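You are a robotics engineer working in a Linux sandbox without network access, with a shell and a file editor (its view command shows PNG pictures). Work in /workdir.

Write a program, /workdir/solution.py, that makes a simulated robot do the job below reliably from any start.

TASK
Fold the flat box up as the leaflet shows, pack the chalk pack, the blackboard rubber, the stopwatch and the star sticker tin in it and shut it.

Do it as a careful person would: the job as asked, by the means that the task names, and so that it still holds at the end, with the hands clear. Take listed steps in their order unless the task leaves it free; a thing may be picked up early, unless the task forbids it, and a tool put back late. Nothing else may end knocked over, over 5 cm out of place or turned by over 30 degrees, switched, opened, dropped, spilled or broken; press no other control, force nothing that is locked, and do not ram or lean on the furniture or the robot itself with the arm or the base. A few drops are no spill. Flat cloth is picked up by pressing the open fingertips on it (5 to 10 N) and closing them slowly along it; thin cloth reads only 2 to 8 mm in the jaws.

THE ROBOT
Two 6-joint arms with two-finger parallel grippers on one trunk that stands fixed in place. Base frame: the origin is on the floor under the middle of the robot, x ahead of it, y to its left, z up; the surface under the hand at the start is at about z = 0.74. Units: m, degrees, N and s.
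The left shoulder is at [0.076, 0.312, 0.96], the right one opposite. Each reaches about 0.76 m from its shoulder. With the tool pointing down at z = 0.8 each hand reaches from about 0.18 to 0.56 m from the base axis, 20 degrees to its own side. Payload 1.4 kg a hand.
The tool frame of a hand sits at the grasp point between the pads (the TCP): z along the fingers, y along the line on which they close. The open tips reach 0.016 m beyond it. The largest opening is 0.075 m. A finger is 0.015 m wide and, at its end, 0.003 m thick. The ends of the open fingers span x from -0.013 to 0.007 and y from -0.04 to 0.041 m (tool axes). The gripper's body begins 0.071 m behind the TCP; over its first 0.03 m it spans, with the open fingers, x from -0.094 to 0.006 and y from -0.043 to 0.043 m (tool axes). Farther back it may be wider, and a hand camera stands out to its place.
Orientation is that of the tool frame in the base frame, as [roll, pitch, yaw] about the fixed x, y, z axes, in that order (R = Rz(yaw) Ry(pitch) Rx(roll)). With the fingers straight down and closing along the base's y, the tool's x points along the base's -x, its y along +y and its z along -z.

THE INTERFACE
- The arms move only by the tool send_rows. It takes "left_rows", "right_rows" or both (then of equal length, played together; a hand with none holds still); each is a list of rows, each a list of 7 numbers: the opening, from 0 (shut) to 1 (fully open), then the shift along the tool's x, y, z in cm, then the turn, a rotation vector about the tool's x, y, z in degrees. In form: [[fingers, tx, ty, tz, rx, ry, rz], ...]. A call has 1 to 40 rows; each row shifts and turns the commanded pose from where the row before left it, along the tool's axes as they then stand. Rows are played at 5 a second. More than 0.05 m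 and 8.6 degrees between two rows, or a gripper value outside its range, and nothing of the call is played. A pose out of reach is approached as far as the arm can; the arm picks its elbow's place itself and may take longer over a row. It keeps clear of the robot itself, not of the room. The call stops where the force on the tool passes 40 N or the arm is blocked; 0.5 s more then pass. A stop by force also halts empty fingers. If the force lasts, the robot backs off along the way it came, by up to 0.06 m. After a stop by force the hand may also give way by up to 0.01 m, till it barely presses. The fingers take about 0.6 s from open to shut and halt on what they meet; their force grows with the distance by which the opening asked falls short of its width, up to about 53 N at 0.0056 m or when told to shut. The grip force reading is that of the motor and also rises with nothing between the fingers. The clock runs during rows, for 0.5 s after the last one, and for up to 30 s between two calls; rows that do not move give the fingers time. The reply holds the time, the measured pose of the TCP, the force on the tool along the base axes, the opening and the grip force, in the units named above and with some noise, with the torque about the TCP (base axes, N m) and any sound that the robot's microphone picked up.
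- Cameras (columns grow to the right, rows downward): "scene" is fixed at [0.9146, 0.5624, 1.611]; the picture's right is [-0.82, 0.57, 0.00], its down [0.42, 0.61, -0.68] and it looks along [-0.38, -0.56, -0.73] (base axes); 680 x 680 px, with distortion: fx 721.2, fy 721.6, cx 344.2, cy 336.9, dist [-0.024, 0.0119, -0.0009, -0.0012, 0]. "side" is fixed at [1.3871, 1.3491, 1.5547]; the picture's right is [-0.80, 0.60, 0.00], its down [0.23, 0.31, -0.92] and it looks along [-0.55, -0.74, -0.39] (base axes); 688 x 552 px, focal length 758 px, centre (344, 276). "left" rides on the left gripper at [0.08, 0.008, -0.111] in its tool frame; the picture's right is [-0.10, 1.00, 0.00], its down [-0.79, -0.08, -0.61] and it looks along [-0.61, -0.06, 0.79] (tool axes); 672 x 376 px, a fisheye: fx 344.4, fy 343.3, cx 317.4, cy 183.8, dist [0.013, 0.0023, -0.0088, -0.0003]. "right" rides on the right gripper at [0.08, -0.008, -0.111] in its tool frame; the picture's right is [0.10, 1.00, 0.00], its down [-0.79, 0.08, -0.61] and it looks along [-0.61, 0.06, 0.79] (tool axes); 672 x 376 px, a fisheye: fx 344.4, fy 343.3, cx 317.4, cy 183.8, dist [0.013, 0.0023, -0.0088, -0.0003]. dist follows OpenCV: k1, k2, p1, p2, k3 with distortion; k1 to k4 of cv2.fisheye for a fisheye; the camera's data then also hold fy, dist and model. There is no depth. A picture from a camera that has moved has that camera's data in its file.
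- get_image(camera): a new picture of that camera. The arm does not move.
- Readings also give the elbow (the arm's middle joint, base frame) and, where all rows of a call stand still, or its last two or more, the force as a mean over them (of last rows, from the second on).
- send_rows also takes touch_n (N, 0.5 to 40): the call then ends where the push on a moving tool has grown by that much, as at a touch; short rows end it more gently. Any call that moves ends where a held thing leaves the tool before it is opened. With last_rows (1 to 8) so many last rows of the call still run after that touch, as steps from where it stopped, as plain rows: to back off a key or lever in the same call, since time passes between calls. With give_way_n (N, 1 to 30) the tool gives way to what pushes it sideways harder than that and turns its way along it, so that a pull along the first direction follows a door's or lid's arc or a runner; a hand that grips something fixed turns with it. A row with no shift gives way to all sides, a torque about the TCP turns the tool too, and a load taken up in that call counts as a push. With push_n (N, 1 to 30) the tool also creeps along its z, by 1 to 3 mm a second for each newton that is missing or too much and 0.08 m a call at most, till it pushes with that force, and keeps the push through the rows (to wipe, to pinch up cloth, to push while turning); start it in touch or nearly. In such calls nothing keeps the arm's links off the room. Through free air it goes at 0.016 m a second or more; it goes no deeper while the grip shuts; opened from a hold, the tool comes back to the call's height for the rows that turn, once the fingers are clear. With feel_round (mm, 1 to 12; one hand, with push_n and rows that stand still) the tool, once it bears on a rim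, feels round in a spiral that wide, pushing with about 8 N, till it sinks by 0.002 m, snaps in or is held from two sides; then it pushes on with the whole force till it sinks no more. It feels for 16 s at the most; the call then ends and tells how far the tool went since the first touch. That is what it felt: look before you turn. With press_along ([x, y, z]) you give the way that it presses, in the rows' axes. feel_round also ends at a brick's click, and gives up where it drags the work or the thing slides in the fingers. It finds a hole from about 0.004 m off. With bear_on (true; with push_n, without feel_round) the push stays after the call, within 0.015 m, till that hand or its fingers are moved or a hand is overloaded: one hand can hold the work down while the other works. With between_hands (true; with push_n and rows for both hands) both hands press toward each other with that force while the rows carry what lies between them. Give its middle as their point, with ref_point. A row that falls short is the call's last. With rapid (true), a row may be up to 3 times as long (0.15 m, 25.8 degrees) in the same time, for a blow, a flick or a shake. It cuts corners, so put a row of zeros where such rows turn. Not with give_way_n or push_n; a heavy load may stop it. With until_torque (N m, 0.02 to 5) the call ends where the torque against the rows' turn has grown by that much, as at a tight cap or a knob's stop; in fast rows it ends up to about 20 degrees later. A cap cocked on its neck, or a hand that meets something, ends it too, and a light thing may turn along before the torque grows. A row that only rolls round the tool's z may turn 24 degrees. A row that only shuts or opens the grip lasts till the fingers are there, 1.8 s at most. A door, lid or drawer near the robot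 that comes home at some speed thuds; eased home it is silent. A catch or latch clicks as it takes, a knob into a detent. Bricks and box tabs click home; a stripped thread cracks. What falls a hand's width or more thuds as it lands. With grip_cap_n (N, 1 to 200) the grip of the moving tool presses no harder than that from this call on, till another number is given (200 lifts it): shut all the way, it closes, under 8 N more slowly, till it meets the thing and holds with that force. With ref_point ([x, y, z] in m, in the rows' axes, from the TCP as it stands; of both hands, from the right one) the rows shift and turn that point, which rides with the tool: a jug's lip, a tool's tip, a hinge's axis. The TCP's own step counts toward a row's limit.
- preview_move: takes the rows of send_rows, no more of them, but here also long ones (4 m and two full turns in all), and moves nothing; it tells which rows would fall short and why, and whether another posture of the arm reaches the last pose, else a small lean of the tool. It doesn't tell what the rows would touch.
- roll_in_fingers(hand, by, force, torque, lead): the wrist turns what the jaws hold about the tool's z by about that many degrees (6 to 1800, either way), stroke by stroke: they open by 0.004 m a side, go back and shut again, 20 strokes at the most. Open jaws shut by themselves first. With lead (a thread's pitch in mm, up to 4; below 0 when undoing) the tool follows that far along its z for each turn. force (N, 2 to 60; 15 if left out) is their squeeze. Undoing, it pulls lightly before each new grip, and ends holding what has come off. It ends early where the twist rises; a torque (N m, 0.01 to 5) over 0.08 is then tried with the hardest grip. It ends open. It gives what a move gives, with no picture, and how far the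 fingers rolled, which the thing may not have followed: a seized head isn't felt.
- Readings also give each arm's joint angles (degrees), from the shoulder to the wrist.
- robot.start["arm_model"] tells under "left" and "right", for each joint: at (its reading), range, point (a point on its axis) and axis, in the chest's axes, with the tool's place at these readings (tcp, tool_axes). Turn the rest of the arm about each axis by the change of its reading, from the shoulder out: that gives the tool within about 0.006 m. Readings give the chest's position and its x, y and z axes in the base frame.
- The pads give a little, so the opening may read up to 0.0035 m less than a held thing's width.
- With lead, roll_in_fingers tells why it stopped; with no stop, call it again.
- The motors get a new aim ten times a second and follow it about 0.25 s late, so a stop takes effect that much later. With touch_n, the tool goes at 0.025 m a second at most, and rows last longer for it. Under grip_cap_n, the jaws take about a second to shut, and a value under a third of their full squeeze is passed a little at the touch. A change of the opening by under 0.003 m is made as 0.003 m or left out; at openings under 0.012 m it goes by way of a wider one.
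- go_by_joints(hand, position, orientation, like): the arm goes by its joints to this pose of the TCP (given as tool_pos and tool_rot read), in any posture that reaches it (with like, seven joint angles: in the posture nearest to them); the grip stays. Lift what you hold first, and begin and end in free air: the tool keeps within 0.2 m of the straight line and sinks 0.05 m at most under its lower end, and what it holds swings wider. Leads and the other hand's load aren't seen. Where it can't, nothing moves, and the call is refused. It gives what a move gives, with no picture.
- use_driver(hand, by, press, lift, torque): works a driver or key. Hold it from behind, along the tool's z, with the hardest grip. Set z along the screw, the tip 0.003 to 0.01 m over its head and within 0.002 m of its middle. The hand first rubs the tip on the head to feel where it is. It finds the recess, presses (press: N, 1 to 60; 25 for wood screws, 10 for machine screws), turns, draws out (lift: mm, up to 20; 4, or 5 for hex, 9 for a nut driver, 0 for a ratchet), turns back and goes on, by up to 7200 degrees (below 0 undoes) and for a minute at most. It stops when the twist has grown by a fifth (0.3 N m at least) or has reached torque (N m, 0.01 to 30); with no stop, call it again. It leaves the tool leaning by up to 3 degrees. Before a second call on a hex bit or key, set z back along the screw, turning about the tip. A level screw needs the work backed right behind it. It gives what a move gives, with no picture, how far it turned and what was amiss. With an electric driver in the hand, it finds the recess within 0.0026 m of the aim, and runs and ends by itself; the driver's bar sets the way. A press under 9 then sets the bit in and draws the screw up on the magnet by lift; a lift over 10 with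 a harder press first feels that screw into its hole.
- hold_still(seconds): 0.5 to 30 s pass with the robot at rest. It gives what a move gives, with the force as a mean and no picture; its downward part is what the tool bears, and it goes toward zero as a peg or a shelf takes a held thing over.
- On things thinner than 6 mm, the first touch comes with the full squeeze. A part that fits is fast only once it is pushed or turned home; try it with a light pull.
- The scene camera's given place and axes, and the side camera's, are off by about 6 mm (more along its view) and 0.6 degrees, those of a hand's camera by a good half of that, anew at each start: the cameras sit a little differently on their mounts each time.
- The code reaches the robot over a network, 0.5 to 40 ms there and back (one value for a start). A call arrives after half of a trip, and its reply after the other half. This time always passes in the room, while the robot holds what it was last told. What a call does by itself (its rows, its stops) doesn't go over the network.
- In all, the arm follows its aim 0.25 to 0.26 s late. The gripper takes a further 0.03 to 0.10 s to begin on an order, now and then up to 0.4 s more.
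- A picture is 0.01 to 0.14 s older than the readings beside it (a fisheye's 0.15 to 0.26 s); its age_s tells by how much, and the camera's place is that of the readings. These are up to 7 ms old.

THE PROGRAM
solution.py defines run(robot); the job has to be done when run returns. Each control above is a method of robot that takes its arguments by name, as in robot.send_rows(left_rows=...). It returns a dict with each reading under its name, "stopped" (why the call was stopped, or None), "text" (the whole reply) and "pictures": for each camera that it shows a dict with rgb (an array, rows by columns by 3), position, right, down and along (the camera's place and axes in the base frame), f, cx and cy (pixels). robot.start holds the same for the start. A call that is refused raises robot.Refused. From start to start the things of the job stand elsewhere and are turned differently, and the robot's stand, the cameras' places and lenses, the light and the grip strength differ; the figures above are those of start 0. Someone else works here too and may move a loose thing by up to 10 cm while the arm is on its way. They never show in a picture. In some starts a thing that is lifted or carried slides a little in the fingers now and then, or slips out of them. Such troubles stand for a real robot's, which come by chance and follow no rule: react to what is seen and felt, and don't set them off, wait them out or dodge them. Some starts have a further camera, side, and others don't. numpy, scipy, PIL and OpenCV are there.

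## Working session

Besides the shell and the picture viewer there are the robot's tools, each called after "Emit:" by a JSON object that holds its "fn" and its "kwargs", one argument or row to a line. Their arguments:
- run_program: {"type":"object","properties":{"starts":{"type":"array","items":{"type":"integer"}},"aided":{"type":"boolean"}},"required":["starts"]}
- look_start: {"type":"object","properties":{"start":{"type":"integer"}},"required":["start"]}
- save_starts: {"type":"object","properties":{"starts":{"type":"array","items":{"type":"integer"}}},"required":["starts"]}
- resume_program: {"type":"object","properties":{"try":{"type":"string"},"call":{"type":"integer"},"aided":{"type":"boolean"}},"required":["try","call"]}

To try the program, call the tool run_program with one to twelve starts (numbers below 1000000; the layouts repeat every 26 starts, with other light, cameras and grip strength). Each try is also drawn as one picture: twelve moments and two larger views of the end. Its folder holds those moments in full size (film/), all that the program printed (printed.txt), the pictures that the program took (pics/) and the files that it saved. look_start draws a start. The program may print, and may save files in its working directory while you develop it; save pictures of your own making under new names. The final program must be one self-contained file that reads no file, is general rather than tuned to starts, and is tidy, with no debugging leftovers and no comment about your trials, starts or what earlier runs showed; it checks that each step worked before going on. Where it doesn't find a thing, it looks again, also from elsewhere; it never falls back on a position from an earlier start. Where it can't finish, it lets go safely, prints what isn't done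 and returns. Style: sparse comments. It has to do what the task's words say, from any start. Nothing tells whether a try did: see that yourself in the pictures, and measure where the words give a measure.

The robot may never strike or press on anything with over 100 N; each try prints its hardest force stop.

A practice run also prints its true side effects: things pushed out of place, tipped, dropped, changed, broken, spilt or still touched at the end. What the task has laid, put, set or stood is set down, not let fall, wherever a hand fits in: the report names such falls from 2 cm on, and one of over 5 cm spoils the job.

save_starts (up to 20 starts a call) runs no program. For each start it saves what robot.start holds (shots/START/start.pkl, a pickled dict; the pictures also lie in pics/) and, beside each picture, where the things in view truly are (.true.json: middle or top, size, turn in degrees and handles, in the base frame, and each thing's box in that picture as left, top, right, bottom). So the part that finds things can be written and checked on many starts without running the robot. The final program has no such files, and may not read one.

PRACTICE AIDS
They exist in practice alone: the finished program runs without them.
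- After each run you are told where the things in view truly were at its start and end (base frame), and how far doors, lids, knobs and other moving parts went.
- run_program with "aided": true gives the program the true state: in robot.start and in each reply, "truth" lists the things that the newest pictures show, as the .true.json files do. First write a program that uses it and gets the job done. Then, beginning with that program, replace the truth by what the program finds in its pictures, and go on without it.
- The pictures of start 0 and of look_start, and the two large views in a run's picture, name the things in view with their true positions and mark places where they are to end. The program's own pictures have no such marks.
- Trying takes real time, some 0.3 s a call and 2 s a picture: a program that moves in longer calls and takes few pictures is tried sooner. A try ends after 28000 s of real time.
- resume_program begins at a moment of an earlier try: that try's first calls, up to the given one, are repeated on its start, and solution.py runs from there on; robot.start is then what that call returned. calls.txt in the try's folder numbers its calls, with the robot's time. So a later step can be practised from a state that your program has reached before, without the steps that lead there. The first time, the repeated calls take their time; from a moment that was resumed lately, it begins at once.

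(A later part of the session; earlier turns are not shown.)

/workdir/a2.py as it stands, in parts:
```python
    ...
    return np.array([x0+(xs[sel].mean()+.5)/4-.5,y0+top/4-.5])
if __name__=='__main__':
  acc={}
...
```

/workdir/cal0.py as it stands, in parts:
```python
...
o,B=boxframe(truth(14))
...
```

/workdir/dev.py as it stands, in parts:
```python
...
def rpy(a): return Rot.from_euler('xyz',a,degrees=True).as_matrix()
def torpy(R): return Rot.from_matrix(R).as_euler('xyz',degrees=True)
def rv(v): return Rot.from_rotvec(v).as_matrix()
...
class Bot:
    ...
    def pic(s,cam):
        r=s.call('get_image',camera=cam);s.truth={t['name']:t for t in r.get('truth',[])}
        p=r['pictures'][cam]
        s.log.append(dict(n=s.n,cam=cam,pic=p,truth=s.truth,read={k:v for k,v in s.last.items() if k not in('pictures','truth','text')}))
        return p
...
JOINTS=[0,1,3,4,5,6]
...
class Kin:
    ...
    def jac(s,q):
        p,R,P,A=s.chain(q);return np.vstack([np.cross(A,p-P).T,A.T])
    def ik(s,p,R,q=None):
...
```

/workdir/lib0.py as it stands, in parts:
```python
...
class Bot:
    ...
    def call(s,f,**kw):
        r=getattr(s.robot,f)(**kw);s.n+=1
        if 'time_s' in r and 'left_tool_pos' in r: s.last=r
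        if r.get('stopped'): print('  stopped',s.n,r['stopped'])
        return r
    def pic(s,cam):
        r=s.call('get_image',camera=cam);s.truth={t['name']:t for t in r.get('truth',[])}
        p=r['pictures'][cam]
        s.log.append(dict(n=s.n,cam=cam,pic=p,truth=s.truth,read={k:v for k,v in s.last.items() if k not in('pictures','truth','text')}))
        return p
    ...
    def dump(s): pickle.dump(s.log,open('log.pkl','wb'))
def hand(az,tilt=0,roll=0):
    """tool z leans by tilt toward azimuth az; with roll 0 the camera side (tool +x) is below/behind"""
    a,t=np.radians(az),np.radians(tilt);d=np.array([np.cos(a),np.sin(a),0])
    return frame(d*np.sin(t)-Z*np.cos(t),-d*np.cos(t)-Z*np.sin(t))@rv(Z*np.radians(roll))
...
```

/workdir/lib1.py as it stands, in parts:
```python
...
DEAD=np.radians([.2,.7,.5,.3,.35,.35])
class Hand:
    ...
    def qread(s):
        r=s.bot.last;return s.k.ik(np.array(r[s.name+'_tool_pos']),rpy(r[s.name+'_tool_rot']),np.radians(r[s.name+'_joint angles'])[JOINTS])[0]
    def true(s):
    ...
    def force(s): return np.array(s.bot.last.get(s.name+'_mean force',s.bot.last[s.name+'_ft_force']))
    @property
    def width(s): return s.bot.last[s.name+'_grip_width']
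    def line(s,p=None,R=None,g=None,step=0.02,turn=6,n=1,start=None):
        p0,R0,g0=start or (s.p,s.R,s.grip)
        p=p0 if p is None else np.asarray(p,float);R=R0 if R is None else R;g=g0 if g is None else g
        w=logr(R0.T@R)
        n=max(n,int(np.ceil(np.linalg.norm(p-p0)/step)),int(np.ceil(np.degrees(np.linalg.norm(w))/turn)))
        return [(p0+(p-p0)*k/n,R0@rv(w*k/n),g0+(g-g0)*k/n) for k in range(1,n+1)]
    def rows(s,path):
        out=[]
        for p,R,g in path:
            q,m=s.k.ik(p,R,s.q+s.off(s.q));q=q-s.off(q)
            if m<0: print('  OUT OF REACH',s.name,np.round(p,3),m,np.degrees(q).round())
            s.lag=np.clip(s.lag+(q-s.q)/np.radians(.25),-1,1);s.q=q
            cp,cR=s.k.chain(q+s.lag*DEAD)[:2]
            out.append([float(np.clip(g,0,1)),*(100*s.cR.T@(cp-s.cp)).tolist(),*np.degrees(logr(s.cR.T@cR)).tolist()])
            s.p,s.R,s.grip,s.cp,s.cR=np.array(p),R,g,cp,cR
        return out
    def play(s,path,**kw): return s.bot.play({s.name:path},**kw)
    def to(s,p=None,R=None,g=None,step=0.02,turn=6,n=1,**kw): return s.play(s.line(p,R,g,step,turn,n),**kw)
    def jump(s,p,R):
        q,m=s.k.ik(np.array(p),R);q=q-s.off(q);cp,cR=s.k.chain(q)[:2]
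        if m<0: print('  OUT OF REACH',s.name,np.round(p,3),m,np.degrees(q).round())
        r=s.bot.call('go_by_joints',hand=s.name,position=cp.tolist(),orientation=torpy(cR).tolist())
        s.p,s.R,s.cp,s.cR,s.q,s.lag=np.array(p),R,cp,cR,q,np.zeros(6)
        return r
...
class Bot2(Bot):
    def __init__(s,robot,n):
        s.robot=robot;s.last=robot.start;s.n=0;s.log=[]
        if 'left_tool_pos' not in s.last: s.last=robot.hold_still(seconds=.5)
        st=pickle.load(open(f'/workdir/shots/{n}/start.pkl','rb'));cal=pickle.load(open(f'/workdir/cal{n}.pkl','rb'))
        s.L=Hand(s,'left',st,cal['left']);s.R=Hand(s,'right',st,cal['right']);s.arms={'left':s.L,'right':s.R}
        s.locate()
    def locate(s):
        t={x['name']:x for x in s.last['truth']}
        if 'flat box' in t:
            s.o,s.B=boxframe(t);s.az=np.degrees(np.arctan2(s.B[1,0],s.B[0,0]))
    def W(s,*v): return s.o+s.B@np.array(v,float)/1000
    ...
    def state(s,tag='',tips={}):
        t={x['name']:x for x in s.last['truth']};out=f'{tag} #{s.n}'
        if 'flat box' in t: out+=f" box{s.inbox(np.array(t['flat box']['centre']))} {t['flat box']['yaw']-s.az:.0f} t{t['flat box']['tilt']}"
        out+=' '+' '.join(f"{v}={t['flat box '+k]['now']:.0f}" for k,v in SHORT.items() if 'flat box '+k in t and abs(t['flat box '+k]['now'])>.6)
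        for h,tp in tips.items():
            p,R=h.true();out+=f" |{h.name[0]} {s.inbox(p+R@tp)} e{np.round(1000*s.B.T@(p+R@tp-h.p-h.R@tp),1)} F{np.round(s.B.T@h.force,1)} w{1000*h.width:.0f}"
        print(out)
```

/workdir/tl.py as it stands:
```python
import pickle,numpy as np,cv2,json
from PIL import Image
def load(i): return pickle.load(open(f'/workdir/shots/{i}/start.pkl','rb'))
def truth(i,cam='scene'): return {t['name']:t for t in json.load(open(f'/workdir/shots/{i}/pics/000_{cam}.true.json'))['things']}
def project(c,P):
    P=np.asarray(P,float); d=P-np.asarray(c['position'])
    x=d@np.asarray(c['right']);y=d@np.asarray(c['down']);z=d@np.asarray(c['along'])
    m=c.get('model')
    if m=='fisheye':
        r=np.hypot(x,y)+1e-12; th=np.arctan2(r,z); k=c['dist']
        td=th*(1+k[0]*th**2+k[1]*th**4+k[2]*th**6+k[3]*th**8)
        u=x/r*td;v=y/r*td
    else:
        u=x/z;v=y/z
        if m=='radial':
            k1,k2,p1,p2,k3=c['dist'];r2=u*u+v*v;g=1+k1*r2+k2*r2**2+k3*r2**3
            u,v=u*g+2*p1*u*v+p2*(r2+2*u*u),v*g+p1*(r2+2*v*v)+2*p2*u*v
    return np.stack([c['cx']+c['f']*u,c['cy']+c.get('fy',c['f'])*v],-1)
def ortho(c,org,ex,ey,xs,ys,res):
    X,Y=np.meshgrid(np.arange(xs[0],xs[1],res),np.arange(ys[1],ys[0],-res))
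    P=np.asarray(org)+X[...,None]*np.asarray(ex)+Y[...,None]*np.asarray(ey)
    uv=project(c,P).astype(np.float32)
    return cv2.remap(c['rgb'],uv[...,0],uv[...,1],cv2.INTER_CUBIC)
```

View /workdir/v/a.png

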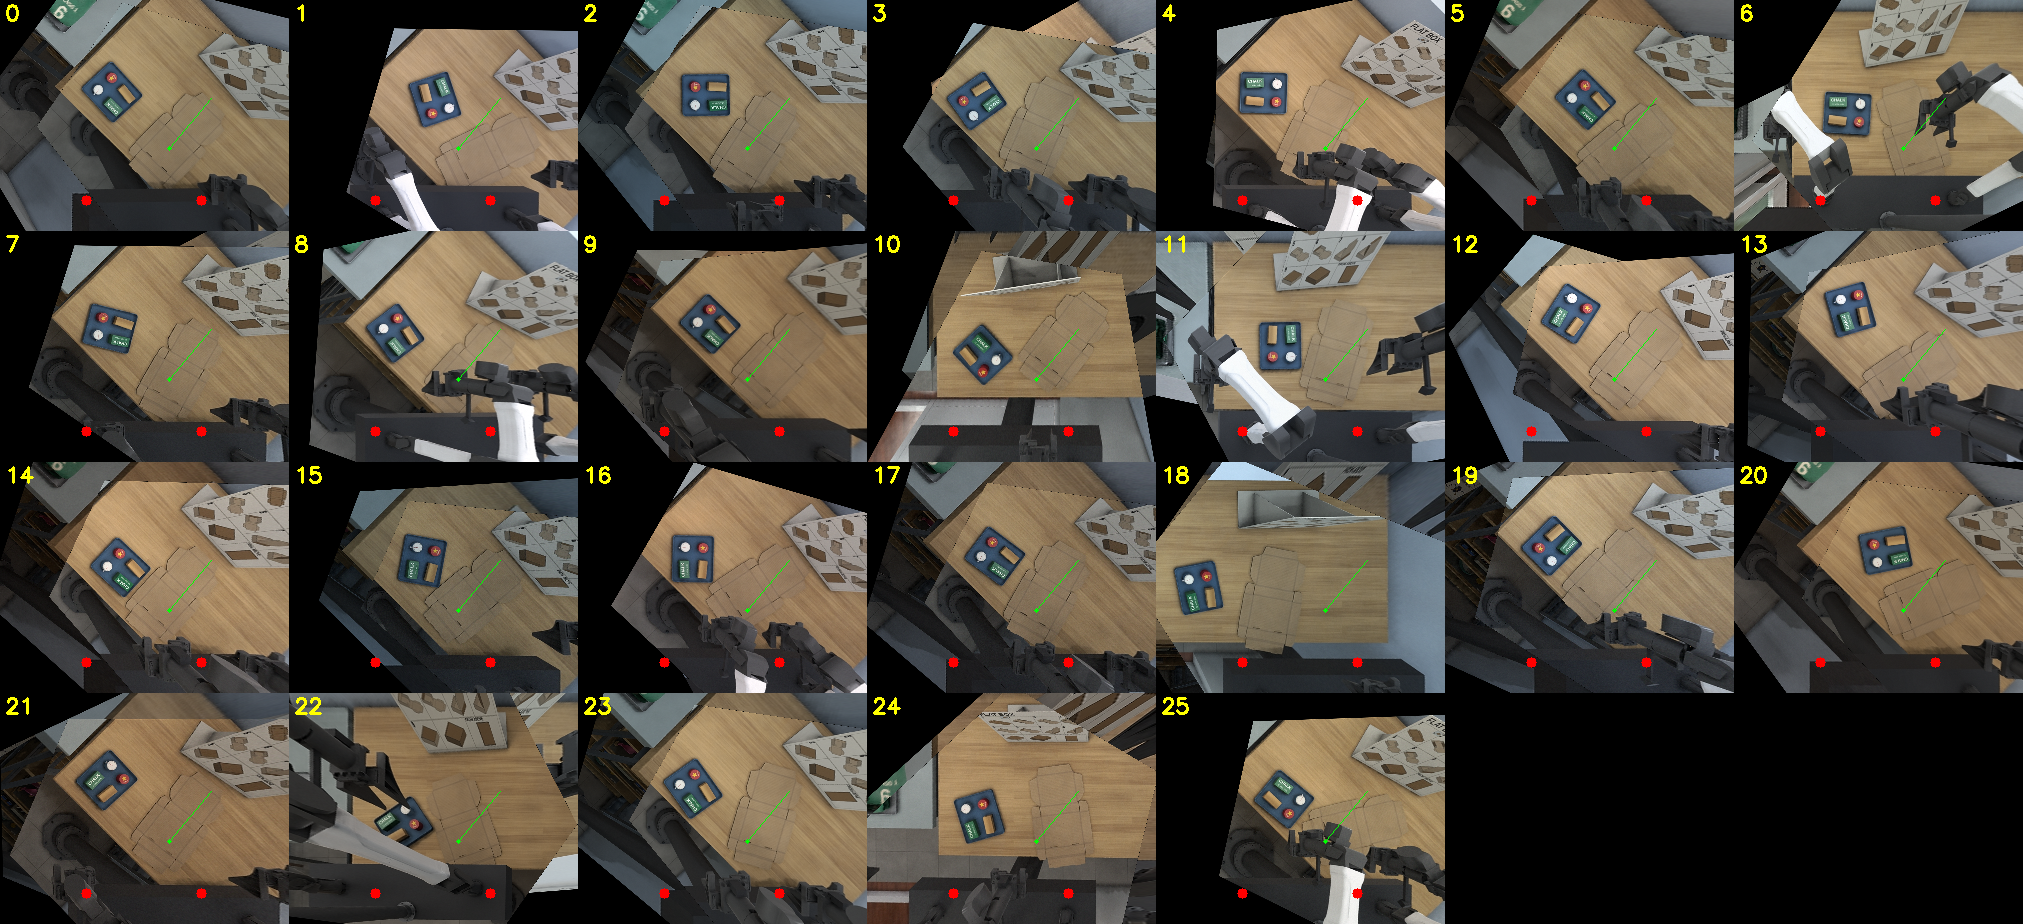

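```bash
cd /workdir
cat > e2.py <<'EOF'
TZ=.0145
def run(robot):
    np.set_printoptions(suppress=True)
    b=Bot2(robot,14);L,R=b.L,b.R
    try:
        TIP=np.array([0,0,TZ])
        RL=hand(b.az+60,20)
        R.jump(b.W(200,0,120),hand(b.az+180,40,-90))
        L.jump(b.W(-30,-20,60)-RL@TIP,RL);L.to(g=0,n=4);L.to(b.W(-30,-20,10)-RL@TIP);L.to(b.W(-30,-20,-15)-RL@TIP,step=.005);b.state('hold',{L:TIP})
        R0=R.R;sg=-np.sign(R0[2,1]);P=np.array([0,sg*.0375,TZ]);tp={R:P}
        at=lambda x,z:b.W(x,0,z)-R0@P
        R.to(at(160,15));R.to(at(160,-1),step=.004);b.state('table',tp);b.pic('right')
        for x,z in [(154,-1),(149,-1),(145,-1),(145,4),(144,8),(141,13),(136,17),(130,20)]:
            R.to(at(x,z),step=.003);b.state('%d %d'%(x,z),tp)
        b.pic('right');b.pic('scene')
        arc=lambda a,r=36:(101.5+r*np.cos(np.radians(a))+1.5*np.sin(np.radians(a)),1.5+r*np.sin(np.radians(a))-1.5*np.cos(np.radians(a)))
        last=35
        for top in (60,90,105,120,135,150):
            R.play([(at(*arc(a)),R0,1) for a in range(last,top+1,5)]);b.state('top %d'%top,tp)
            if top==120: b.pic('right');b.pic('scene')
            last=max(25,top-60)
            R.play([(at(*arc(a)),R0,1) for a in range(top,last-1,-10)]);b.state('back',tp)
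        b.call('hold_still',seconds=10);b.state('10s')
        R.to(R.p+.06*Z+.02*b.B[:,0]);b.call('hold_still',seconds=10);b.state('20s');b.pic('scene');b.pic('right');b.pic('left')
    finally: b.dump()
EOF
cat lib0.py kin0.py lib1.py e2.py > solution.py
cat > sheet.py <<'EOF'
import sys,pickle,glob,numpy as np,cv2
from PIL import Image
from tl import project
run=sorted(glob.glob('runs/*'))[-1] if len(sys.argv)<2 or sys.argv[1]=='-' else sorted(glob.glob('runs/'+sys.argv[1]+'*'))[-1]
log=pickle.load(open(run+'/log.pkl','rb'))
sel=[log[int(a)] for a in sys.argv[2:]] or log[-9:]
ims=[]
for e in sel:
    c=e['pic'];im=c['rgb']
    if e['cam'] in('scene','side'):
        t=e['truth'].get('flat box');p=np.array(t['centre'] if t else e.get('centre',[.36,-.14,.74]))+[0,0,.04];u=project(c,p);s=c['f']/np.linalg.norm(p-c['position'])*.19
        M=np.array([[188/s,0,336-u[0]*188/s],[0,188/s,188-u[1]*188/s]]);im=cv2.warpAffine(im,M,(672,376),flags=cv2.INTER_CUBIC)
    im=(255*np.clip(im/np.percentile(im,99),0,1)**.8).astype(np.uint8)
    cv2.putText(im,f"{log.index(e) if 0 else ''}#{e['n']} {e['cam']} {e.get('tag','')}",(5,20),0,.6,(255,255,0),2);ims.append(cv2.resize(im,(560,313),interpolation=cv2.INTER_AREA))
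w=3 if len(ims)>4 else 2
while len(ims)%w: ims.append(ims[0]*0)
Image.fromarray(np.vstack([np.hstack(ims[j:j+w]) for j in range(0,len(ims),w)])).save('v/a.png');print(run,[(i,e['n'],e['cam'][:2]) for i,e in enumerate(log)] if len(log)<30 else len(log))
EOF
```

```text
(no output)
```

Emit:
{"fn": "run_program", "kwargs": {
  "starts": [14],
  "aided": true
}}

```text
start 14: the program crashed; ended at 0 s after 1 calls; force stops 0; side effects: none; picture: runs/008_start14/film.png
truly, at the start (base frame, m): flat box middle [0.364, -0.112, 0.741], turned -132.0 degrees; chalk pack middle [0.488, 0.113, 0.754], turned 51.0 degrees; flat box inside top [0.366, -0.113, 0.743], turned -132.0 degrees; blackboard rubber middle [0.558, 0.051, 0.754], turned 44.0 degrees; stopwatch middle [0.563, 0.197, 0.753], turned 58.0 degrees; star sticker tin middle [0.633, 0.132, 0.753], turned 33.0 degrees; flat box front wall middle [0.282, -0.038, 0.741], turned to -0.0 degrees (shut 90.0, open 0.0); flat box right side middle [0.28, -0.206, 0.741], turned to 0.0 degrees (shut 90.0, open 0.0); flat box wall top middle [0.261, -0.019, 0.741], turned to -0.0 degrees (shut 90.0, open 0.0); flat box left front ear middle [0.365, 0.057, 0.741], turned to -0.0 degrees (shut 90.0, open 0.0); flat box right front ear middle [0.196, -0.131, 0.741], turned to -0.0 degrees (shut 90.0, open 0.0); flat box inner wall middle [0.241, -0.001, 0.741], turned to -0.0 degrees (shut 90.0, open 0.0); flat box back wall middle [0.447, -0.187, 0.741], turned to -0.0 degrees (shut 90.0, open 0.0); flat box left side middle [0.449, -0.018, 0.741], turned to 0.0 degrees (shut 90.0, open 0.0); flat box right back ear middle [0.362, -0.28, 0.741], turned to 0.0 degrees (shut 90.0, open 0.0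); desk things tray middle [0.558, 0.119, 0.746], turned 48.0 degrees
truly, at the end (base frame, m): flat box middle [0.364, -0.112, 0.741], turned -132.0 degrees; chalk pack middle [0.488, 0.113, 0.754], turned 51.0 degrees; flat box inside top [0.366, -0.113, 0.743], turned -132.0 degrees; blackboard rubber middle [0.558, 0.051, 0.754], turned 44.0 degrees; stopwatch middle [0.563, 0.197, 0.753], turned 58.0 degrees; star sticker tin middle [0.633, 0.132, 0.753], turned 33.0 degrees; flat box front wall middle [0.282, -0.038, 0.741], turned to -0.0 degrees (shut 90.0, open 0.0); flat box right side middle [0.28, -0.206, 0.741], turned to 0.0 degrees (shut 90.0, open 0.0); flat box wall top middle [0.261, -0.019, 0.741], turned to -0.0 degrees (shut 90.0, open 0.0); flat box left front ear middle [0.365, 0.057, 0.741], turned to -0.0 degrees (shut 90.0, open 0.0); flat box right front ear middle [0.196, -0.131, 0.741], turned to -0.0 degrees (shut 90.0, open 0.0); flat box inner wall middle [0.241, -0.001, 0.741], turned to -0.0 degrees (shut 90.0, open 0.0); flat box back wall middle [0.447, -0.187, 0.741], turned to -0.0 degrees (shut 90.0, open 0.0); flat box left side middle [0.449, -0.018, 0.741], turned to 0.0 degrees (shut 90.0, open 0.0); flat box right back ear middle [0.362, -0.28, 0.741], turned to 0.0 degrees (shut 90.0, open 0.0); desk things tray middle [0.558, 0.119, 0.746], turned 48.0 degrees
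truly, parts that move: flat box front wall turns from 90 (shut) to 0 (open) degrees: -0 at the start, -0 to -0 on the way, -0 at the end; flat box right side turns from 90 (shut) to 0 (open) degrees: 0 at the start, 0 to 0 on the way, 0 at the end; flat box wall top turns from 90 (shut) to 0 (open) degrees: -0 at the start, -0 to -0 on the way, -0 at the end; flat box left front ear turns from 90 (shut) to 0 (open) degrees: -0 at the start, -0 to -0 on the way, -0 at the end; flat box right front ear turns from 90 (shut) to 0 (open) degrees: -0 at the start, -0 to -0 on the way, -0 at the end; flat box inner wall turns from 90 (shut) to 0 (open) degrees: -0 at the start, -0 to -0 on the way, -0 at the end; flat box back wall turns from 90 (shut) to 0 (open) degrees: -0 at the start, -0 to -0 on the way, -0 at the end; flat box left side turns from 90 (shut) to 0 (open) degrees: 0 at the start, 0 to 0 on the way, 0 at the end
  OUT OF REACH right [ 0.23  -0.261  0.86 ] -22.008078604842126 [ -10.  -63.  172.   45.   54. -143.]
Traceback (most recent call last):
  File "solution.py", line 181, in run
    R.jump(b.W(200,0,120),hand(b.az+180,40,-90))
    ~~~~~~^^^^^^^^^^^^^^^^^^^^^^^^^^^^^^^^^^^^^^
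  File "solution.py", line 150, in jump
    r=s.bot.call('go_by_joints',hand=s.name,position=cp.tolist(),orientation=torpy(cR).tolist())
  File "solution.py", line 49, in call
    r=getattr(s.robot,f)(**kw);s.n+=1
Refused: it found no way there; nothing moved
```

```bash
cd /workdir; cat > mock.py <<'EOF'
import sys,runpy,pickle,numpy as np,os
from tl import load,truth
from dev import *
class Mock:
    class Refused(Exception): pass
    def __init__(s,n):
        s.start=load(n);t={}
        for c in('side','left','right','scene'): t.update(truth(n,c))
        s.start['truth']=list(t.values());s.k={h:Kin(s.start,h) for h in('left','right')};s.st={}
        for h in s.k: s.st[h]=[np.array(s.start[h+'_tool_pos']),rpy(s.start[h+'_tool_rot']),np.radians(s.start[h+'_joint angles'])[JOINTS],1]
        s.t=0
    def reply(s):
        r=dict(s.start);r['time_s']=s.t
        for h,(p,R,q,g) in s.st.items():
            r[h+'_tool_pos']=p.tolist();r[h+'_tool_rot']=torpy(R).tolist();r[h+'_joint angles']=np.insert(np.degrees(q),2,0).tolist();r[h+'_grip_width']=g*.075
        return r
    def send_rows(s,**kw):
        for h in s.k:
            for row in kw.get(h+'_rows',[]):
                p,R,q,g=s.st[h];row=np.array(row);s.t+=.2
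                assert np.linalg.norm(row[1:4])<=5 and np.linalg.norm(row[4:])<=8.6,row
                p=p+R@row[1:4]/100;R=R@rv(np.radians(row[4:]));s.st[h]=[p,R,s.k[h].ik(p,R,q)[0],row[0]]
        return s.reply()
    def go_by_joints(s,hand,position,orientation,**kw):
        p=np.array(position);R=rpy(orientation);s.st[hand][:3]=p,R,s.k[hand].ik(p,R)[0];return s.reply()
    def hold_still(s,**kw): return s.reply()
    def preview_move(s,**kw): return dict(text='',stopped=None)
    def get_image(s,camera): return dict(pictures=s.start['pictures'],truth=s.start['truth'])
if __name__=='__main__':
    m=Mock(int(sys.argv[1]));f=runpy.run_path('solution.py')['run'];os.makedirs('/tmp/mock',exist_ok=True);os.chdir('/tmp/mock');f(m);print('MOCK END',m.t)
EOF
sed -i 's/hand(b.az+180,40,-90)/hand(b.az+180,15,90)/; s/b.W(-30,-20,/b.W(-75,-20,/g; s/b.W(200,0,120)/b.W(125,0,90)/' e2.py; cat lib0.py kin0.py lib1.py e2.py > solution.py; python3 mock.py 14 | grep 'OUT\|MOCK' | head -3
sed -i 's/hand(b.az+180,15,90)/hand(b.az+180,15,-90)/' e2.py; cat lib0.py kin0.py lib1.py e2.py > solution.py; python3 mock.py 14 | grep 'OUT\|MOCK' | head -3
```

```text
MOCK END 33.399999999999935
MOCK END 33.19999999999993
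```

```bash
cd /workdir; sed -i 's/hand(b.az+180,15,-90)/hand(b.az+180,15,90)/' e2.py; cat lib0.py kin0.py lib1.py e2.py > solution.py
```

```text
(no output)
```

Emit:
{"fn": "run_program", "kwargs": {
  "starts": [14],
  "aided": true
}}

```text
start 14: the program ran to its end; ended at 72 s after 38 calls; force stops 0; side effects: desk box is still touched; picture: runs/009_start14/film.png
truly, at the start (base frame, m): flat box middle [0.364, -0.112, 0.741], turned -132.0 degrees; chalk pack middle [0.488, 0.113, 0.754], turned 51.0 degrees; flat box inside top [0.366, -0.113, 0.743], turned -132.0 degrees; blackboard rubber middle [0.558, 0.051, 0.754], turned 44.0 degrees; stopwatch middle [0.563, 0.197, 0.753], turned 58.0 degrees; star sticker tin middle [0.633, 0.132, 0.753], turned 33.0 degrees; flat box front wall middle [0.282, -0.038, 0.741], turned to -0.0 degrees (shut 90.0, open 0.0); flat box right side middle [0.28, -0.206, 0.741], turned to 0.0 degrees (shut 90.0, open 0.0); flat box wall top middle [0.261, -0.019, 0.741], turned to -0.0 degrees (shut 90.0, open 0.0); flat box left front ear middle [0.365, 0.057, 0.741], turned to -0.0 degrees (shut 90.0, open 0.0); flat box right front ear middle [0.196, -0.131, 0.741], turned to -0.0 degrees (shut 90.0, open 0.0); flat box inner wall middle [0.241, -0.001, 0.741], turned to -0.0 degrees (shut 90.0, open 0.0); flat box back wall middle [0.447, -0.187, 0.741], turned to -0.0 degrees (shut 90.0, open 0.0); flat box left side middle [0.449, -0.018, 0.741], turned to 0.0 degrees (shut 90.0, open 0.0); flat box right back ear middle [0.362, -0.28, 0.741], turned to 0.0 degrees (shut 90.0, open 0.0); desk things tray middle [0.558, 0.119, 0.746], turned 48.0 degrees
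truly, at the end (base frame, m): flat box middle [0.365, -0.113, 0.741], turned -132.0 degrees; chalk pack middle [0.488, 0.113, 0.754], turned 51.0 degrees; flat box inside top [0.366, -0.114, 0.743], turned -132.0 degrees; blackboard rubber middle [0.558, 0.051, 0.754], turned 44.0 degrees; stopwatch middle [0.563, 0.197, 0.753], turned 58.0 degrees; star sticker tin middle [0.633, 0.132, 0.753], turned 33.0 degrees; flat box left side middle [0.449, -0.019, 0.741], turned to 0.0 degrees (shut 90.0, open 0.0); flat box left front ear middle [0.366, 0.056, 0.742], turned to 0.0 degrees (shut 90.0, open 0.0); flat box front wall middle [0.282, -0.038, 0.742], turned to 0.0 degrees (shut 90.0, open 0.0); flat box right side middle [0.28, -0.207, 0.742], turned to 0.0 degrees (shut 90.0, open 0.0); flat box wall top middle [0.262, -0.02, 0.742], turned to -0.0 degrees (shut 90.0, open 0.0); flat box left back ear middle [0.532, -0.094, 0.741], turned to 0.0 degrees (shut 90.0, open 0.0); flat box back wall middle [0.448, -0.187, 0.741], turned to 0.0 degrees (shut 90.0, open 0.0); flat box inner wall middle [0.241, -0.001, 0.742], turned to -0.0 degrees (shut 90.0, open 0.0); flat box right front ear middle [0.197, -0.131, 0.742], turned to -0.0 degrees (shut 90.0, open 0.0); flat box right back ear middle [0.363, -0.281, 0.742], turned to -0.0 degrees (shut 90.0, open 0.0)
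truly, parts that move: flat box front wall turns from 90 (shut) to 0 (open) degrees: -0 at the start, -0 to -0 on the way, 0 at the end; flat box right side turns from 90 (shut) to 0 (open) degrees: 0 at the start, 0 to 0 on the way, 0 at the end; flat box wall top turns from 90 (shut) to 0 (open) degrees: -0 at the start, -0 to -0 on the way, -0 at the end; flat box left front ear turns from 90 (shut) to 0 (open) degrees: -0 at the start, -0 to -0 on the way, 0 at the end; flat box right front ear turns from 90 (shut) to 0 (open) degrees: -0 at the start, -0 to -0 on the way, -0 at the end; flat box inner wall turns from 90 (shut) to 0 (open) degrees: -0 at the start, -0 to -0 on the way, -0 at the end; flat box back wall turns from 90 (shut) to 0 (open) degrees: -0 at the start, -0 to -0 on the way, 0 at the end; flat box left side turns from 90 (shut) to 0 (open) degrees: 0 at the start, 0 to 0 on the way, 0 at the end
hold #5 box[0. 0. 1.] -0 t0  |l [-74.5 -22.5   2.5] e[ 0.5 -2.5 17.5] F[ 0.2 -6.5 10.1] w0
table #7 box[0. 0. 1.] -0 t0  |r [163.4  -0.4   0.3] e[ 3.4 -0.4  1.3] F[ 1.3 -0.1  8.5] w75
154 -1 #9 box[0. 0. 1.] -0 t0  |r [162.2  -1.    0.6] e[ 8.2 -1.   1.6] F[ 4.7 -0.2  8.4] w75
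149 -1 #10 box[0. 0. 1.] -0 t0  |r [162.2  -1.4   0.4] e[13.2 -1.4  1.4] F[7.  0.3 7.9] w75
145 -1 #11 box[0. 0. 1.] -0 t0  |r [162.   -1.5   0.4] e[17.  -1.5  1.4] F[6.8 0.8 9.8] w75
145 4 #12 box[0. 0. 1.] -0 t0  |r [152.3  -0.2   2.3] e[ 7.3 -0.2 -1.7] F[ 0.2  1.  -3.4] w75
144 8 #13 box[0. 0. 1.] -0 t0  |r [146.7   2.3   7.9] e[ 2.7  2.3 -0.1] F[ 1.   0.9 -3.1] w75
141 13 #14 box[0. 0. 1.] -0 t0  |r [142.9   1.8  12.2] e[ 1.9  1.8 -0.8] F[-0.1  0.6 -3.8] w75
136 17 #15 box[0. 0. 1.] -0 t0  |r [136.9   2.2  17. ] e[0.9 2.2 0. ] F[ 1.  -0.6 -2.6] w75
130 20 #16 box[0. 0. 1.] -0 t0  |r [130.3   1.   19.7] e[ 0.3  1.  -0.3] F[ 1.6 -0.3 -1.4] w75
top 60 #19 box[0. 0. 1.] -0 t0  |r [120.7   0.8  33.4] e[-0.1  0.8  1.5] F[-0.2  0.1 -2.1] w75
back #20 box[0. 0. 1.] -0 t0  |r [136.2  -2.   18.2] e[ 2.8 -2.   0. ] F[-1.6 -0.3  3.3] w75
top 90 #21 box[-0.7  0.7  1. ] -0 t0  |r [103.7  -0.4  36.6] e[ 0.7 -0.4 -0.9] F[ 2.6 -1.7  0.2] w75
back #22 box[-0.7  0.7  1. ] -0 t0  |r [135.2  -1.9  17.8] e[ 1.7 -1.9 -0.4] F[-0.9 -0.8  2.4] w75
top 105 #23 box[-0.7  0.7  1. ] -0 t0  |r [94.5 -0.6 36.6] e[ 0.8 -0.6 -0. ] F[ 3.4 -1.2  0.4] w75
back #24 box[0.1 1.4 1. ] -0 t0  |r [129.9  -1.4  25.1] e[ 1.9 -1.4 -0.8] F[-1.6  1.4  0.9] w75
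top 120 #25 box[0.1 1.4 1. ] -0 t0  |r [84.4 -0.1 33.3] e[-0.4 -0.1 -0.2] F[ 3.3 -2.   1.6] w75
back #28 box[0.1 1.4 1. ] -0 t0  |r [121.6  -1.3  32.8] e[ 0.8 -1.3  0.9] F[-2.7  1.5 -1.1] w75
top 135 #29 box[0.1 1.4 1. ] -0 t0  |r [77.9 -1.2 28.1] e[ 0.8 -1.2  0.1] F[ 3.7 -1.5  1. ] w75
back #30 box[0.1 1.4 1. ] -0 t0  |r [113.4  -1.   36.5] e[ 1.1 -1.   0.6] F[-4.1  1.1 -2. ] w75
top 150 #31 box[0.1 1.4 1. ] -0 t0  |r [71.6 -1.1 20.9] e[ 0.5 -1.1  0.1] F[ 3.  -1.3  1. ] w75
back #32 box[0.1 1.4 1. ] -0 t0  |r [104.   -0.4  37.7] e[ 1.  -0.4  0.2] F[-2.9  1.9 -2.3] w75
10s #33 box[0.1 1.4 1. ] -0 t0 
20s #35 box[0.1 1.4 1. ] -0 t0
```

```bash
cd /workdir
python3 - <<'EOF'
s=open('lib1.py').read()
s=s.replace("s.p,s.R,s.grip,s.cp,s.cR=np.array(p),R,g,cp,cR","s.p,s.R,s.grip,s.cp,s.cR=np.array(p),R,g,cp,cR;s.qc=q+s.lag*DEAD")
s=s.replace("        for h,tp in tips.items():\n","        for h,tp in tips.items():\n            s.jl.append(dict(h=h.name,qc=h.qc,q=h.qread(),F=h.force,T=s.last[h.name+'_torque'],tag=tag))\n")
s=s.replace("s.robot=robot;s.last=robot.start;s.n=0;s.log=[]","s.robot=robot;s.last=robot.start;s.n=0;s.log=[];s.jl=[]")
s+="    def dump(s): pickle.dump(s.log,open('log.pkl','wb'));pickle.dump(s.jl,open('jl.pkl','wb'))\n"
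open('lib1.py','w').write(s)
EOF
cat > e2.py <<'EOF'
TZ=.0145
def run(robot):
    np.set_printoptions(suppress=True)
    b=Bot2(robot,14);L,R=b.L,b.R
    try:
        TIP=np.array([0,0,TZ])
        RL=hand(b.az+60,20)
        R.jump(b.W(125,0,90),hand(b.az+180,10,90))
        L.jump(b.W(-75,-20,60)-RL@TIP,RL);L.to(g=0,n=4);L.to(b.W(-75,-20,10)-RL@TIP);L.to(b.W(-75,-20,-25)-RL@TIP,step=.005)
        import io,contextlib
        with contextlib.redirect_stdout(io.StringIO()):
            for d,w in [((0,0,0),(0,0,0)),((15,0,0),(0,0,0)),((-15,0,0),(0,0,0)),((0,12,0),(0,0,0)),((0,-12,0),(0,0,0)),((0,0,0),(0,0,5)),((0,0,0),(0,0,-5)),((0,0,0),(0,0,0))]:
                Rw=rv(np.radians(w))@RL
                L.play(L.line(b.W(*(np.array([-75,-20,-25])+d))-Rw@TIP,Rw,n=2));L.to(n=3);b.state('hold',{L:TIP})
        b.locate()
        R0=R.R;sg=-np.sign(R0[2,1]);P=np.array([0,sg*.0375,TZ]);tp={R:P}
        at=lambda x,z:b.W(x,0,z)-R0@P
        R.to(at(155,15));R.to(at(155,0),step=.004);b.state('table',tp)
        for x,z in [(155,2),(150,2),(145,3),(140,4),(135,5),(135,9),(133,14),(131,19),(128,24),(123,30),(118,36),(110,41)]:
            R.to(at(x,z),step=.003);b.state('%d %d'%(x,z),tp)
        b.pic('right');b.pic('scene')
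        arc=lambda a,r=34:(101.5+r*np.cos(np.radians(a))+1.5*np.sin(np.radians(a)),1.5+r*np.sin(np.radians(a))-1.5*np.cos(np.radians(a)))
        R.to(at(160,41));b.state('rel');R.to(at(160,10));R.to(at(125,12));b.state('in',tp)
        last=50
        for top in (90,105,120,135,150):
            R.play([(at(*arc(a)),R0,1) for a in range(last,top+1,5)]);b.state('top %d'%top,tp)
            if top==120: b.pic('right');b.pic('scene')
            last=max(25,top-60)
            R.play([(at(*arc(a)),R0,1) for a in range(top,last-1,-10)]);b.state('back')
        b.call('hold_still',seconds=10);b.state('10s')
        R.to(R.p+.06*Z+.02*b.B[:,0]);b.call('hold_still',seconds=10);b.state('20s');b.pic('scene');b.pic('right');b.pic('left')
    finally: b.dump()
EOF
cat lib0.py kin0.py lib1.py e2.py > solution.py; python3 mock.py 14 | grep 'OUT\|MOCK' | head -3
```

```text
MOCK END 41.60000000000005
```

Emit:
{"fn": "run_program", "kwargs": {
  "starts": [14],
  "aided": true
}}

```text
start 14: the program ran to its end; ended at 91 s after 58 calls; force stops 0; side effects: desk box is still touched; picture: runs/010_start14/film.png
truly, at the start (base frame, m): flat box middle [0.364, -0.112, 0.741], turned -132.0 degrees; chalk pack middle [0.488, 0.113, 0.754], turned 51.0 degrees; flat box inside top [0.366, -0.113, 0.743], turned -132.0 degrees; blackboard rubber middle [0.558, 0.051, 0.754], turned 44.0 degrees; stopwatch middle [0.563, 0.197, 0.753], turned 58.0 degrees; star sticker tin middle [0.633, 0.132, 0.753], turned 33.0 degrees; flat box front wall middle [0.282, -0.038, 0.741], turned to -0.0 degrees (shut 90.0, open 0.0); flat box right side middle [0.28, -0.206, 0.741], turned to 0.0 degrees (shut 90.0, open 0.0); flat box wall top middle [0.261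, -0.019, 0.741], turned to -0.0 degrees (shut 90.0, open 0.0); flat box left front ear middle [0.365, 0.057, 0.741], turned to -0.0 degrees (shut 90.0, open 0.0); flat box right front ear middle [0.196, -0.131, 0.741], turned to -0.0 degrees (shut 90.0, open 0.0); flat box inner wall middle [0.241, -0.001, 0.741], turned to -0.0 degrees (shut 90.0, open 0.0); flat box back wall middle [0.447, -0.187, 0.741], turned to -0.0 degrees (shut 90.0, open 0.0); flat box left side middle [0.449, -0.018, 0.741], turned to 0.0 degrees (shut 90.0, open 0.0); flat box right back ear middle [0.362, -0.28, 0.741], turned to 0.0 degrees (shut 90.0, open 0.0); desk things tray middle [0.558, 0.119, 0.746], turned 48.0 degrees
truly, at the end (base frame, m): flat box middle [0.367, -0.115, 0.741], turned -132.0 degrees; chalk pack middle [0.488, 0.113, 0.754], turned 51.0 degrees; flat box inside top [0.368, -0.116, 0.743], turned -132.0 degrees; blackboard rubber middle [0.558, 0.051, 0.754], turned 44.0 degrees; stopwatch middle [0.563, 0.197, 0.753], turned 58.0 degrees; star sticker tin middle [0.633, 0.132, 0.753], turned 33.0 degrees; flat box left side middle [0.452, -0.021, 0.742], turned to 0.0 degrees (shut 90.0, open 0.0); flat box left front ear middle [0.368, 0.054, 0.742], turned to -0.0 degrees (shut 90.0, open 0.0); flat box front wall middle [0.284, -0.04, 0.742], turned to 0.0 degrees (shut 90.0, open 0.0); flat box right side middle [0.282, -0.208, 0.742], turned to 1.2 degrees (shut 90.0, open 0.0); flat box wall top middle [0.264, -0.021, 0.742], turned to -0.0 degrees (shut 90.0, open 0.0); flat box left back ear middle [0.534, -0.096, 0.742], turned to 0.0 degrees (shut 90.0, open 0.0); flat box back wall middle [0.449, -0.19, 0.741], turned to 0.0 degrees (shut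 90.0, open 0.0); flat box inner wall middle [0.244, -0.003, 0.742], turned to -0.0 degrees (shut 90.0, open 0.0); flat box right back ear middle [0.364, -0.283, 0.742], turned to 0.0 degrees (shut 90.0, open 0.0); flat box right front ear middle [0.199, -0.133, 0.742], turned to -0.0 degrees (shut 90.0, open 0.0)
truly, parts that move: flat box front wall turns from 90 (shut) to 0 (open) degrees: -0 at the start, -0 to -0 on the way, 0 at the end; flat box right side turns from 90 (shut) to 0 (open) degrees: 0 at the start, 0 to 1.3 on the way, 1.2 at the end; flat box wall top turns from 90 (shut) to 0 (open) degrees: -0 at the start, -0 to -0 on the way, -0 at the end; flat box left front ear turns from 90 (shut) to 0 (open) degrees: -0 at the start, -0 to -0 on the way, -0 at the end; flat box right front ear turns from 90 (shut) to 0 (open) degrees: -0 at the start, -0 to -0 on the way, -0 at the end; flat box inner wall turns from 90 (shut) to 0 (open) degrees: -0 at the start, -0 to -0 on the way, -0 at the end; flat box back wall turns from 90 (shut) to 0 (open) degrees: -0 at the start, -0 to -0 on the way, 0 at the end; flat box left side turns from 90 (shut) to 0 (open) degrees: 0 at the start, 0 to 0 on the way, 0 at the end
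table #23 box[0. 0. 1.] 0 t0  |r [157.1  -2.2   0.2] e[ 2.1 -2.2  0.2] F[ 0.6 -0.3  6.7] w75
155 2 #24 box[0. 0. 1.] 0 t0  |r [156.5  -2.4   0.8] e[ 1.5 -2.4 -1.2] F[ 0.5  1.3 -2. ] w75
150 2 #25 box[0. 0. 1.] 0 t0  |r [152.5  -0.9   0.7] e[ 2.5 -0.9 -1.3] F[ 4.7 -1.4  3. ] w75
145 3 #26 box[0. 0. 1.] 0 t0  |r [152.1  -1.4   0.9] e[ 7.1 -1.4 -2.1] F[ 5.1 -1.   2.4] w75
140 4 #27 box[0. 0. 1.] 0 t0  |r [151.7  -1.6   1.4] e[11.7 -1.6 -2.6] F[ 5.5 -0.4  2.3] w75
135 5 #28 box[0. 0. 1.] 0 t0 Rs=1 |r [151.2  -1.4   1.9] e[16.2 -1.4 -3.1] F[5.3 0.2 0.9] w75
135 9 #29 box[0. 0. 1.] 0 t0 Rs=1 |r [141.    1.8   8.2] e[ 6.   1.8 -0.8] F[-1.8  2.3 -4.2] w75
133 14 #30 box[0. 0. 1.] 0 t0 Rs=1 |r [135.4   3.4  13. ] e[ 2.4  3.4 -1. ] F[ 0.6  0.  -1.9] w75
131 19 #31 box[0. 0. 1.] 0 t0 Rs=1 |r [133.    3.8  17.8] e[ 2.   3.8 -1.2] F[ 1.   0.7 -2.2] w75
128 24 #32 box[0. 0. 1.] 0 t0 Rs=1 |r [129.9   2.7  23.2] e[ 1.9  2.7 -0.8] F[ 0.8  1.  -2.2] w75
123 30 #33 box[0. 0. 1.] 0 t0 Rs=1 |r [124.3   1.8  29.8] e[ 1.3  1.8 -0.2] F[ 0.4  0.2 -3. ] w75
118 36 #34 box[0. 0. 1.] 0 t0 Rs=1 |r [119.1   2.   35.7] e[ 1.1  2.  -0.3] F[ 0.8 -0.1 -4.8] w75
110 41 #35 box[0. 0. 1.] 0 t0 Rs=1 |r [110.1   2.3  41.7] e[0.1 2.3 0.7] F[ 4.  -1.5 -0.9] w75
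rel #38 box[0. 0. 1.] 0 t0 Rs=1
in #40 box[0. 0. 1.] 0 t0 Rs=1 |r [125.6   1.4  12.3] e[0.6 1.4 0.3] F[ 2.5 -0.5 -1. ] w75
top 90 #41 box[0. 0. 1.] 0 t0 Rs=1 |r [104.4   0.4  35.2] e[ 1.4  0.4 -0.3] F[ 3.2 -0.1  1.6] w75
back #42 box[0. 0. 1.] 0 t0 Rs=1
top 105 #43 box[0. 0. 1.] 0 t0 Rs=1 |r [95.9 -0.6 34.8] e[ 1.7 -0.6  0.1] F[ 3.  -1.2 -0.3] w75
back #44 box[-0.7  0.7  1. ] 0 t0 Rs=1
top 120 #45 box[0.1 1.4 1. ] 0 t0 Rs=1 |r [86.3 -0.2 30.6] e[ 0.5 -0.2 -1.1] F[ 4.6 -1.4  1.7] w75
back #48 box[0.1 1.4 1. ] 0 t0 Rs=1
top 135 #49 box[0.1 1.4 1. ] 0 t0 Rs=1 |r [80.6 -1.1 26.6] e[ 2.1 -1.1  0. ] F[ 4.6 -1.8  2. ] w75
back #50 box[0.1 1.4 1. ] 0 t0 Rs=1
top 150 #51 box[0.1 1.4 1. ] 0 t0 Rs=1 |r [74.1 -1.  19.6] e[ 1.3 -1.  -0.2] F[ 2.6 -0.8  2.5] w75
back #52 box[0.1 1.4 1. ] 0 t0 Rs=1
10s #53 box[0.1 1.4 1. ] 0 t0 Rs=1
20s #55 box[0.1 1.4 1. ] 0 t0 Rs=1
```

```bash
cd /workdir
cat > a3.py <<'EOF'
from fit0 import *
import glob,sys
np.set_printoptions(suppress=True,linewidth=170)
jl=pickle.load(open(sorted(glob.glob('runs/010*'))[-1]+'/jl.pkl','rb'));s=load(14);K={n:Kin(s,n) for n in('left','right')}
E=[];T=[]
for e in jl:
    J=K[e['h']].jac(e['q']);err=np.degrees(e['qc']-e['q']);tau=-J.T@np.r_[e['F'],e['T']]
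    E.append(err);T.append(tau)
    if len(E)<15: print(e['h'][0],err.round(2),tau.round(2),np.round(e['F'],1),e['T'])
E=np.array(E);T=np.array(T)
print((E*T).sum(0)/(E*E).sum(0)*57.3)
for kp in ([80,80,80,10,10,10],[80,80,80,40,10,10],[80,80,80,20,10,10],[80,80,80,40,15,15],[80,80,80,5,5,5]):
  for e in jl[0:3]+jl[13:14]:
    J=K[e['h']].jac(e['q']);tau=np.array(kp)*(e['qc']-e['q']);print(kp,np.linalg.solve(J.T,-tau).round(2),np.round(e['F'],1),e['T'])
EOF
python3 a3.py | head -32
```

```text
l [-0.15  4.37  0.52 -4.04 -0.23 -0.35] [-0.2   4.77  0.53 -1.46  0.04 -0.11] [-5.9  5.7 14.1] [0.14, 0.02, -0.04]
l [ 0.86  4.28  0.43 -4.54 -1.21  0.2 ] [ 1.19  4.53  0.11 -1.73 -0.4  -0.02] [-4.6  8.6 14. ] [0.04, 0.07, -0.04]
l [-0.92  3.82  0.82 -3.52  1.84 -1.46] [-1.05  5.13  1.79 -0.61  0.51 -0.33] [-4.4  1.  13.4] [0.19, 0.19, 0.11]
l [ 0.35  4.07  0.16 -6.02  1.46 -0.48] [ 0.32  4.05 -0.48 -2.25  0.09 -0.21] [-6.7  8.1 13.6] [0.06, 0.21, -0.04]
l [ 0.27  2.27  1.75 -2.    1.09 -0.37] [ 0.42  4.58  3.16  0.86 -0.02  0.02] [ 2.2 -1.1  9.3] [0.1, 0.2, 0.02]
l [ 0.22  4.06  0.14 -3.4   1.01 -0.13] [ 0.21  4.03 -0.22 -1.77  0.04 -0.12] [-6.3  7.3 12.9] [0.01, 0.09, -0.04]
l [-0.13  3.96  0.24 -3.32 -0.2  -1.18] [-0.13  3.83 -0.18 -1.71  0.07 -0.28] [-6.6  6.2 12.2] [0.09, 0.01, 0.08]
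l [ 0.08  2.87  1.73 -4.45  0.82  0.03] [-0.06  5.44  3.02  0.34  0.11  0.05] [ 0.2 -0.1 12.2] [0.17, 0.2, -0.08]
r [-0.12  0.67  0.57 -1.05 -0.13  0.06] [-0.06  1.15  0.47 -0.3   0.2   0.  ] [-0.6 -0.2  6.7] [-0.21, 0.14, 0.04]
r [-0.22 -1.05  0.42 -0.08 -0.15 -0.04] [ 0.32 -0.32 -0.07  0.12 -0.36  0.06] [ 0.6 -1.2 -2. ] [-0.03, -0.05, 0.01]
r [ 0.2   0.42 -0.64  0.21 -0.07  0.22] [ 0.11 -0.18 -1.58 -1.01 -0.03  0.2 ] [-4.2 -2.5  3. ] [0.03, -0.05, 0.02]
r [ 0.32  0.31 -0.81 -0.3  -0.37  0.62] [ 0.19 -0.28 -1.64 -0.99 -0.19  0.3 ] [-4.1 -3.1  2.4] [0.01, -0.1, 0.09]
r [ 0.48  0.35 -1.03 -0.83 -0.85  0.87] [ 0.36 -0.34 -1.71 -1.04 -0.24  0.3 ] [-4.  -3.8  2.3] [0.07, -0.06, 0.08]
r [ 0.54  0.4  -1.28 -1.24 -1.52  1.13] [ 0.48 -0.53 -1.66 -0.91 -0.44  0.32] [-3.4 -4.1  0.9] [0.03, -0.09, 0.09]
[42.50777063 63.12959478 87.81476126 16.09659331 12.67864242 15.28175504]
[80, 80, 80, 10, 10, 10] [-10.09   9.49  14.91  -1.28  -1.5    0.12] [-5.9  5.7 14.1] [0.14, 0.02, -0.04]
[80, 80, 80, 10, 10, 10] [-7.79 11.99 14.75 -1.58 -1.17 -0.04] [-4.6  8.6 14. ] [0.04, 0.07, -0.04]
[80, 80, 80, 10, 10, 10] [-8.4   4.08 13.35 -0.45 -0.88  0.24] [-4.4  1.  13.4] [0.19, 0.19, 0.11]
[80, 80, 80, 10, 10, 10] [-7.81 -5.3   1.89  0.59 -1.78 -0.37] [-3.4 -4.1  0.9] [0.03, -0.09, 0.09]
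[80, 80, 80, 40, 10, 10] [-4.83  5.23 20.67  1.58  1.28 -0.28] [-5.9  5.7 14.1] [0.14, 0.02, -0.04]
[80, 80, 80, 40, 10, 10] [-2.09  6.92 21.21  1.68  1.92 -0.35] [-4.6  8.6 14. ] [0.04, 0.07, -0.04]
[80, 80, 80, 40, 10, 10] [-3.54  0.65 18.35  2.02  1.57 -0.28] [-4.4  1.  13.4] [0.19, 0.19, 0.11]
[80, 80, 80, 40, 10, 10] [-6.71 -5.38  4.96  0.28 -0.93 -0.24] [-3.4 -4.1  0.9] [0.03, -0.09, 0.09]
[80, 80, 80, 20, 10, 10] [-8.34  8.07 16.83 -0.33 -0.58 -0.01] [-5.9  5.7 14.1] [0.14, 0.02, -0.04]
[80, 80, 80, 20, 10, 10] [-5.89 10.3  16.9  -0.49 -0.14 -0.14] [-4.6  8.6 14. ] [0.04, 0.07, -0.04]
[80, 80, 80, 20, 10, 10] [-6.78  2.94 15.02  0.37 -0.06  0.06] [-4.4  1.  13.4] [0.19, 0.19, 0.11]
[80, 80, 80, 20, 10, 10] [-7.44 -5.33  2.91  0.49 -1.5  -0.33] [-3.4 -4.1  0.9] [0.03, -0.09, 0.09]
[80, 80, 80, 40, 15, 15] [-4.89  5.18 20.67  1.6   1.26 -0.24] [-5.9  5.7 14.1] [0.14, 0.02, -0.04]
[80, 80, 80, 40, 15, 15] [-2.13  6.89 21.21  1.76  1.83 -0.33] [-4.6  8.6 14. ] [0.04, 0.07, -0.04]
[80, 80, 80, 40, 15, 15] [-3.65  0.54 18.35  1.9   1.69 -0.21] [-4.4  1.  13.4] [0.19, 0.19, 0.11]
[80, 80, 80, 40, 15, 15] [-6.64 -5.71  4.96  0.19 -0.95 -0.16] [-3.4 -4.1  0.9] [0.03, -0.09, 0.09]
[80, 80, 80, 5, 5, 5] [-10.92  10.26  13.95  -1.77  -1.95   0.15] [-5.9  5.7 14.1] [0.14, 0.02, -0.04]
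```

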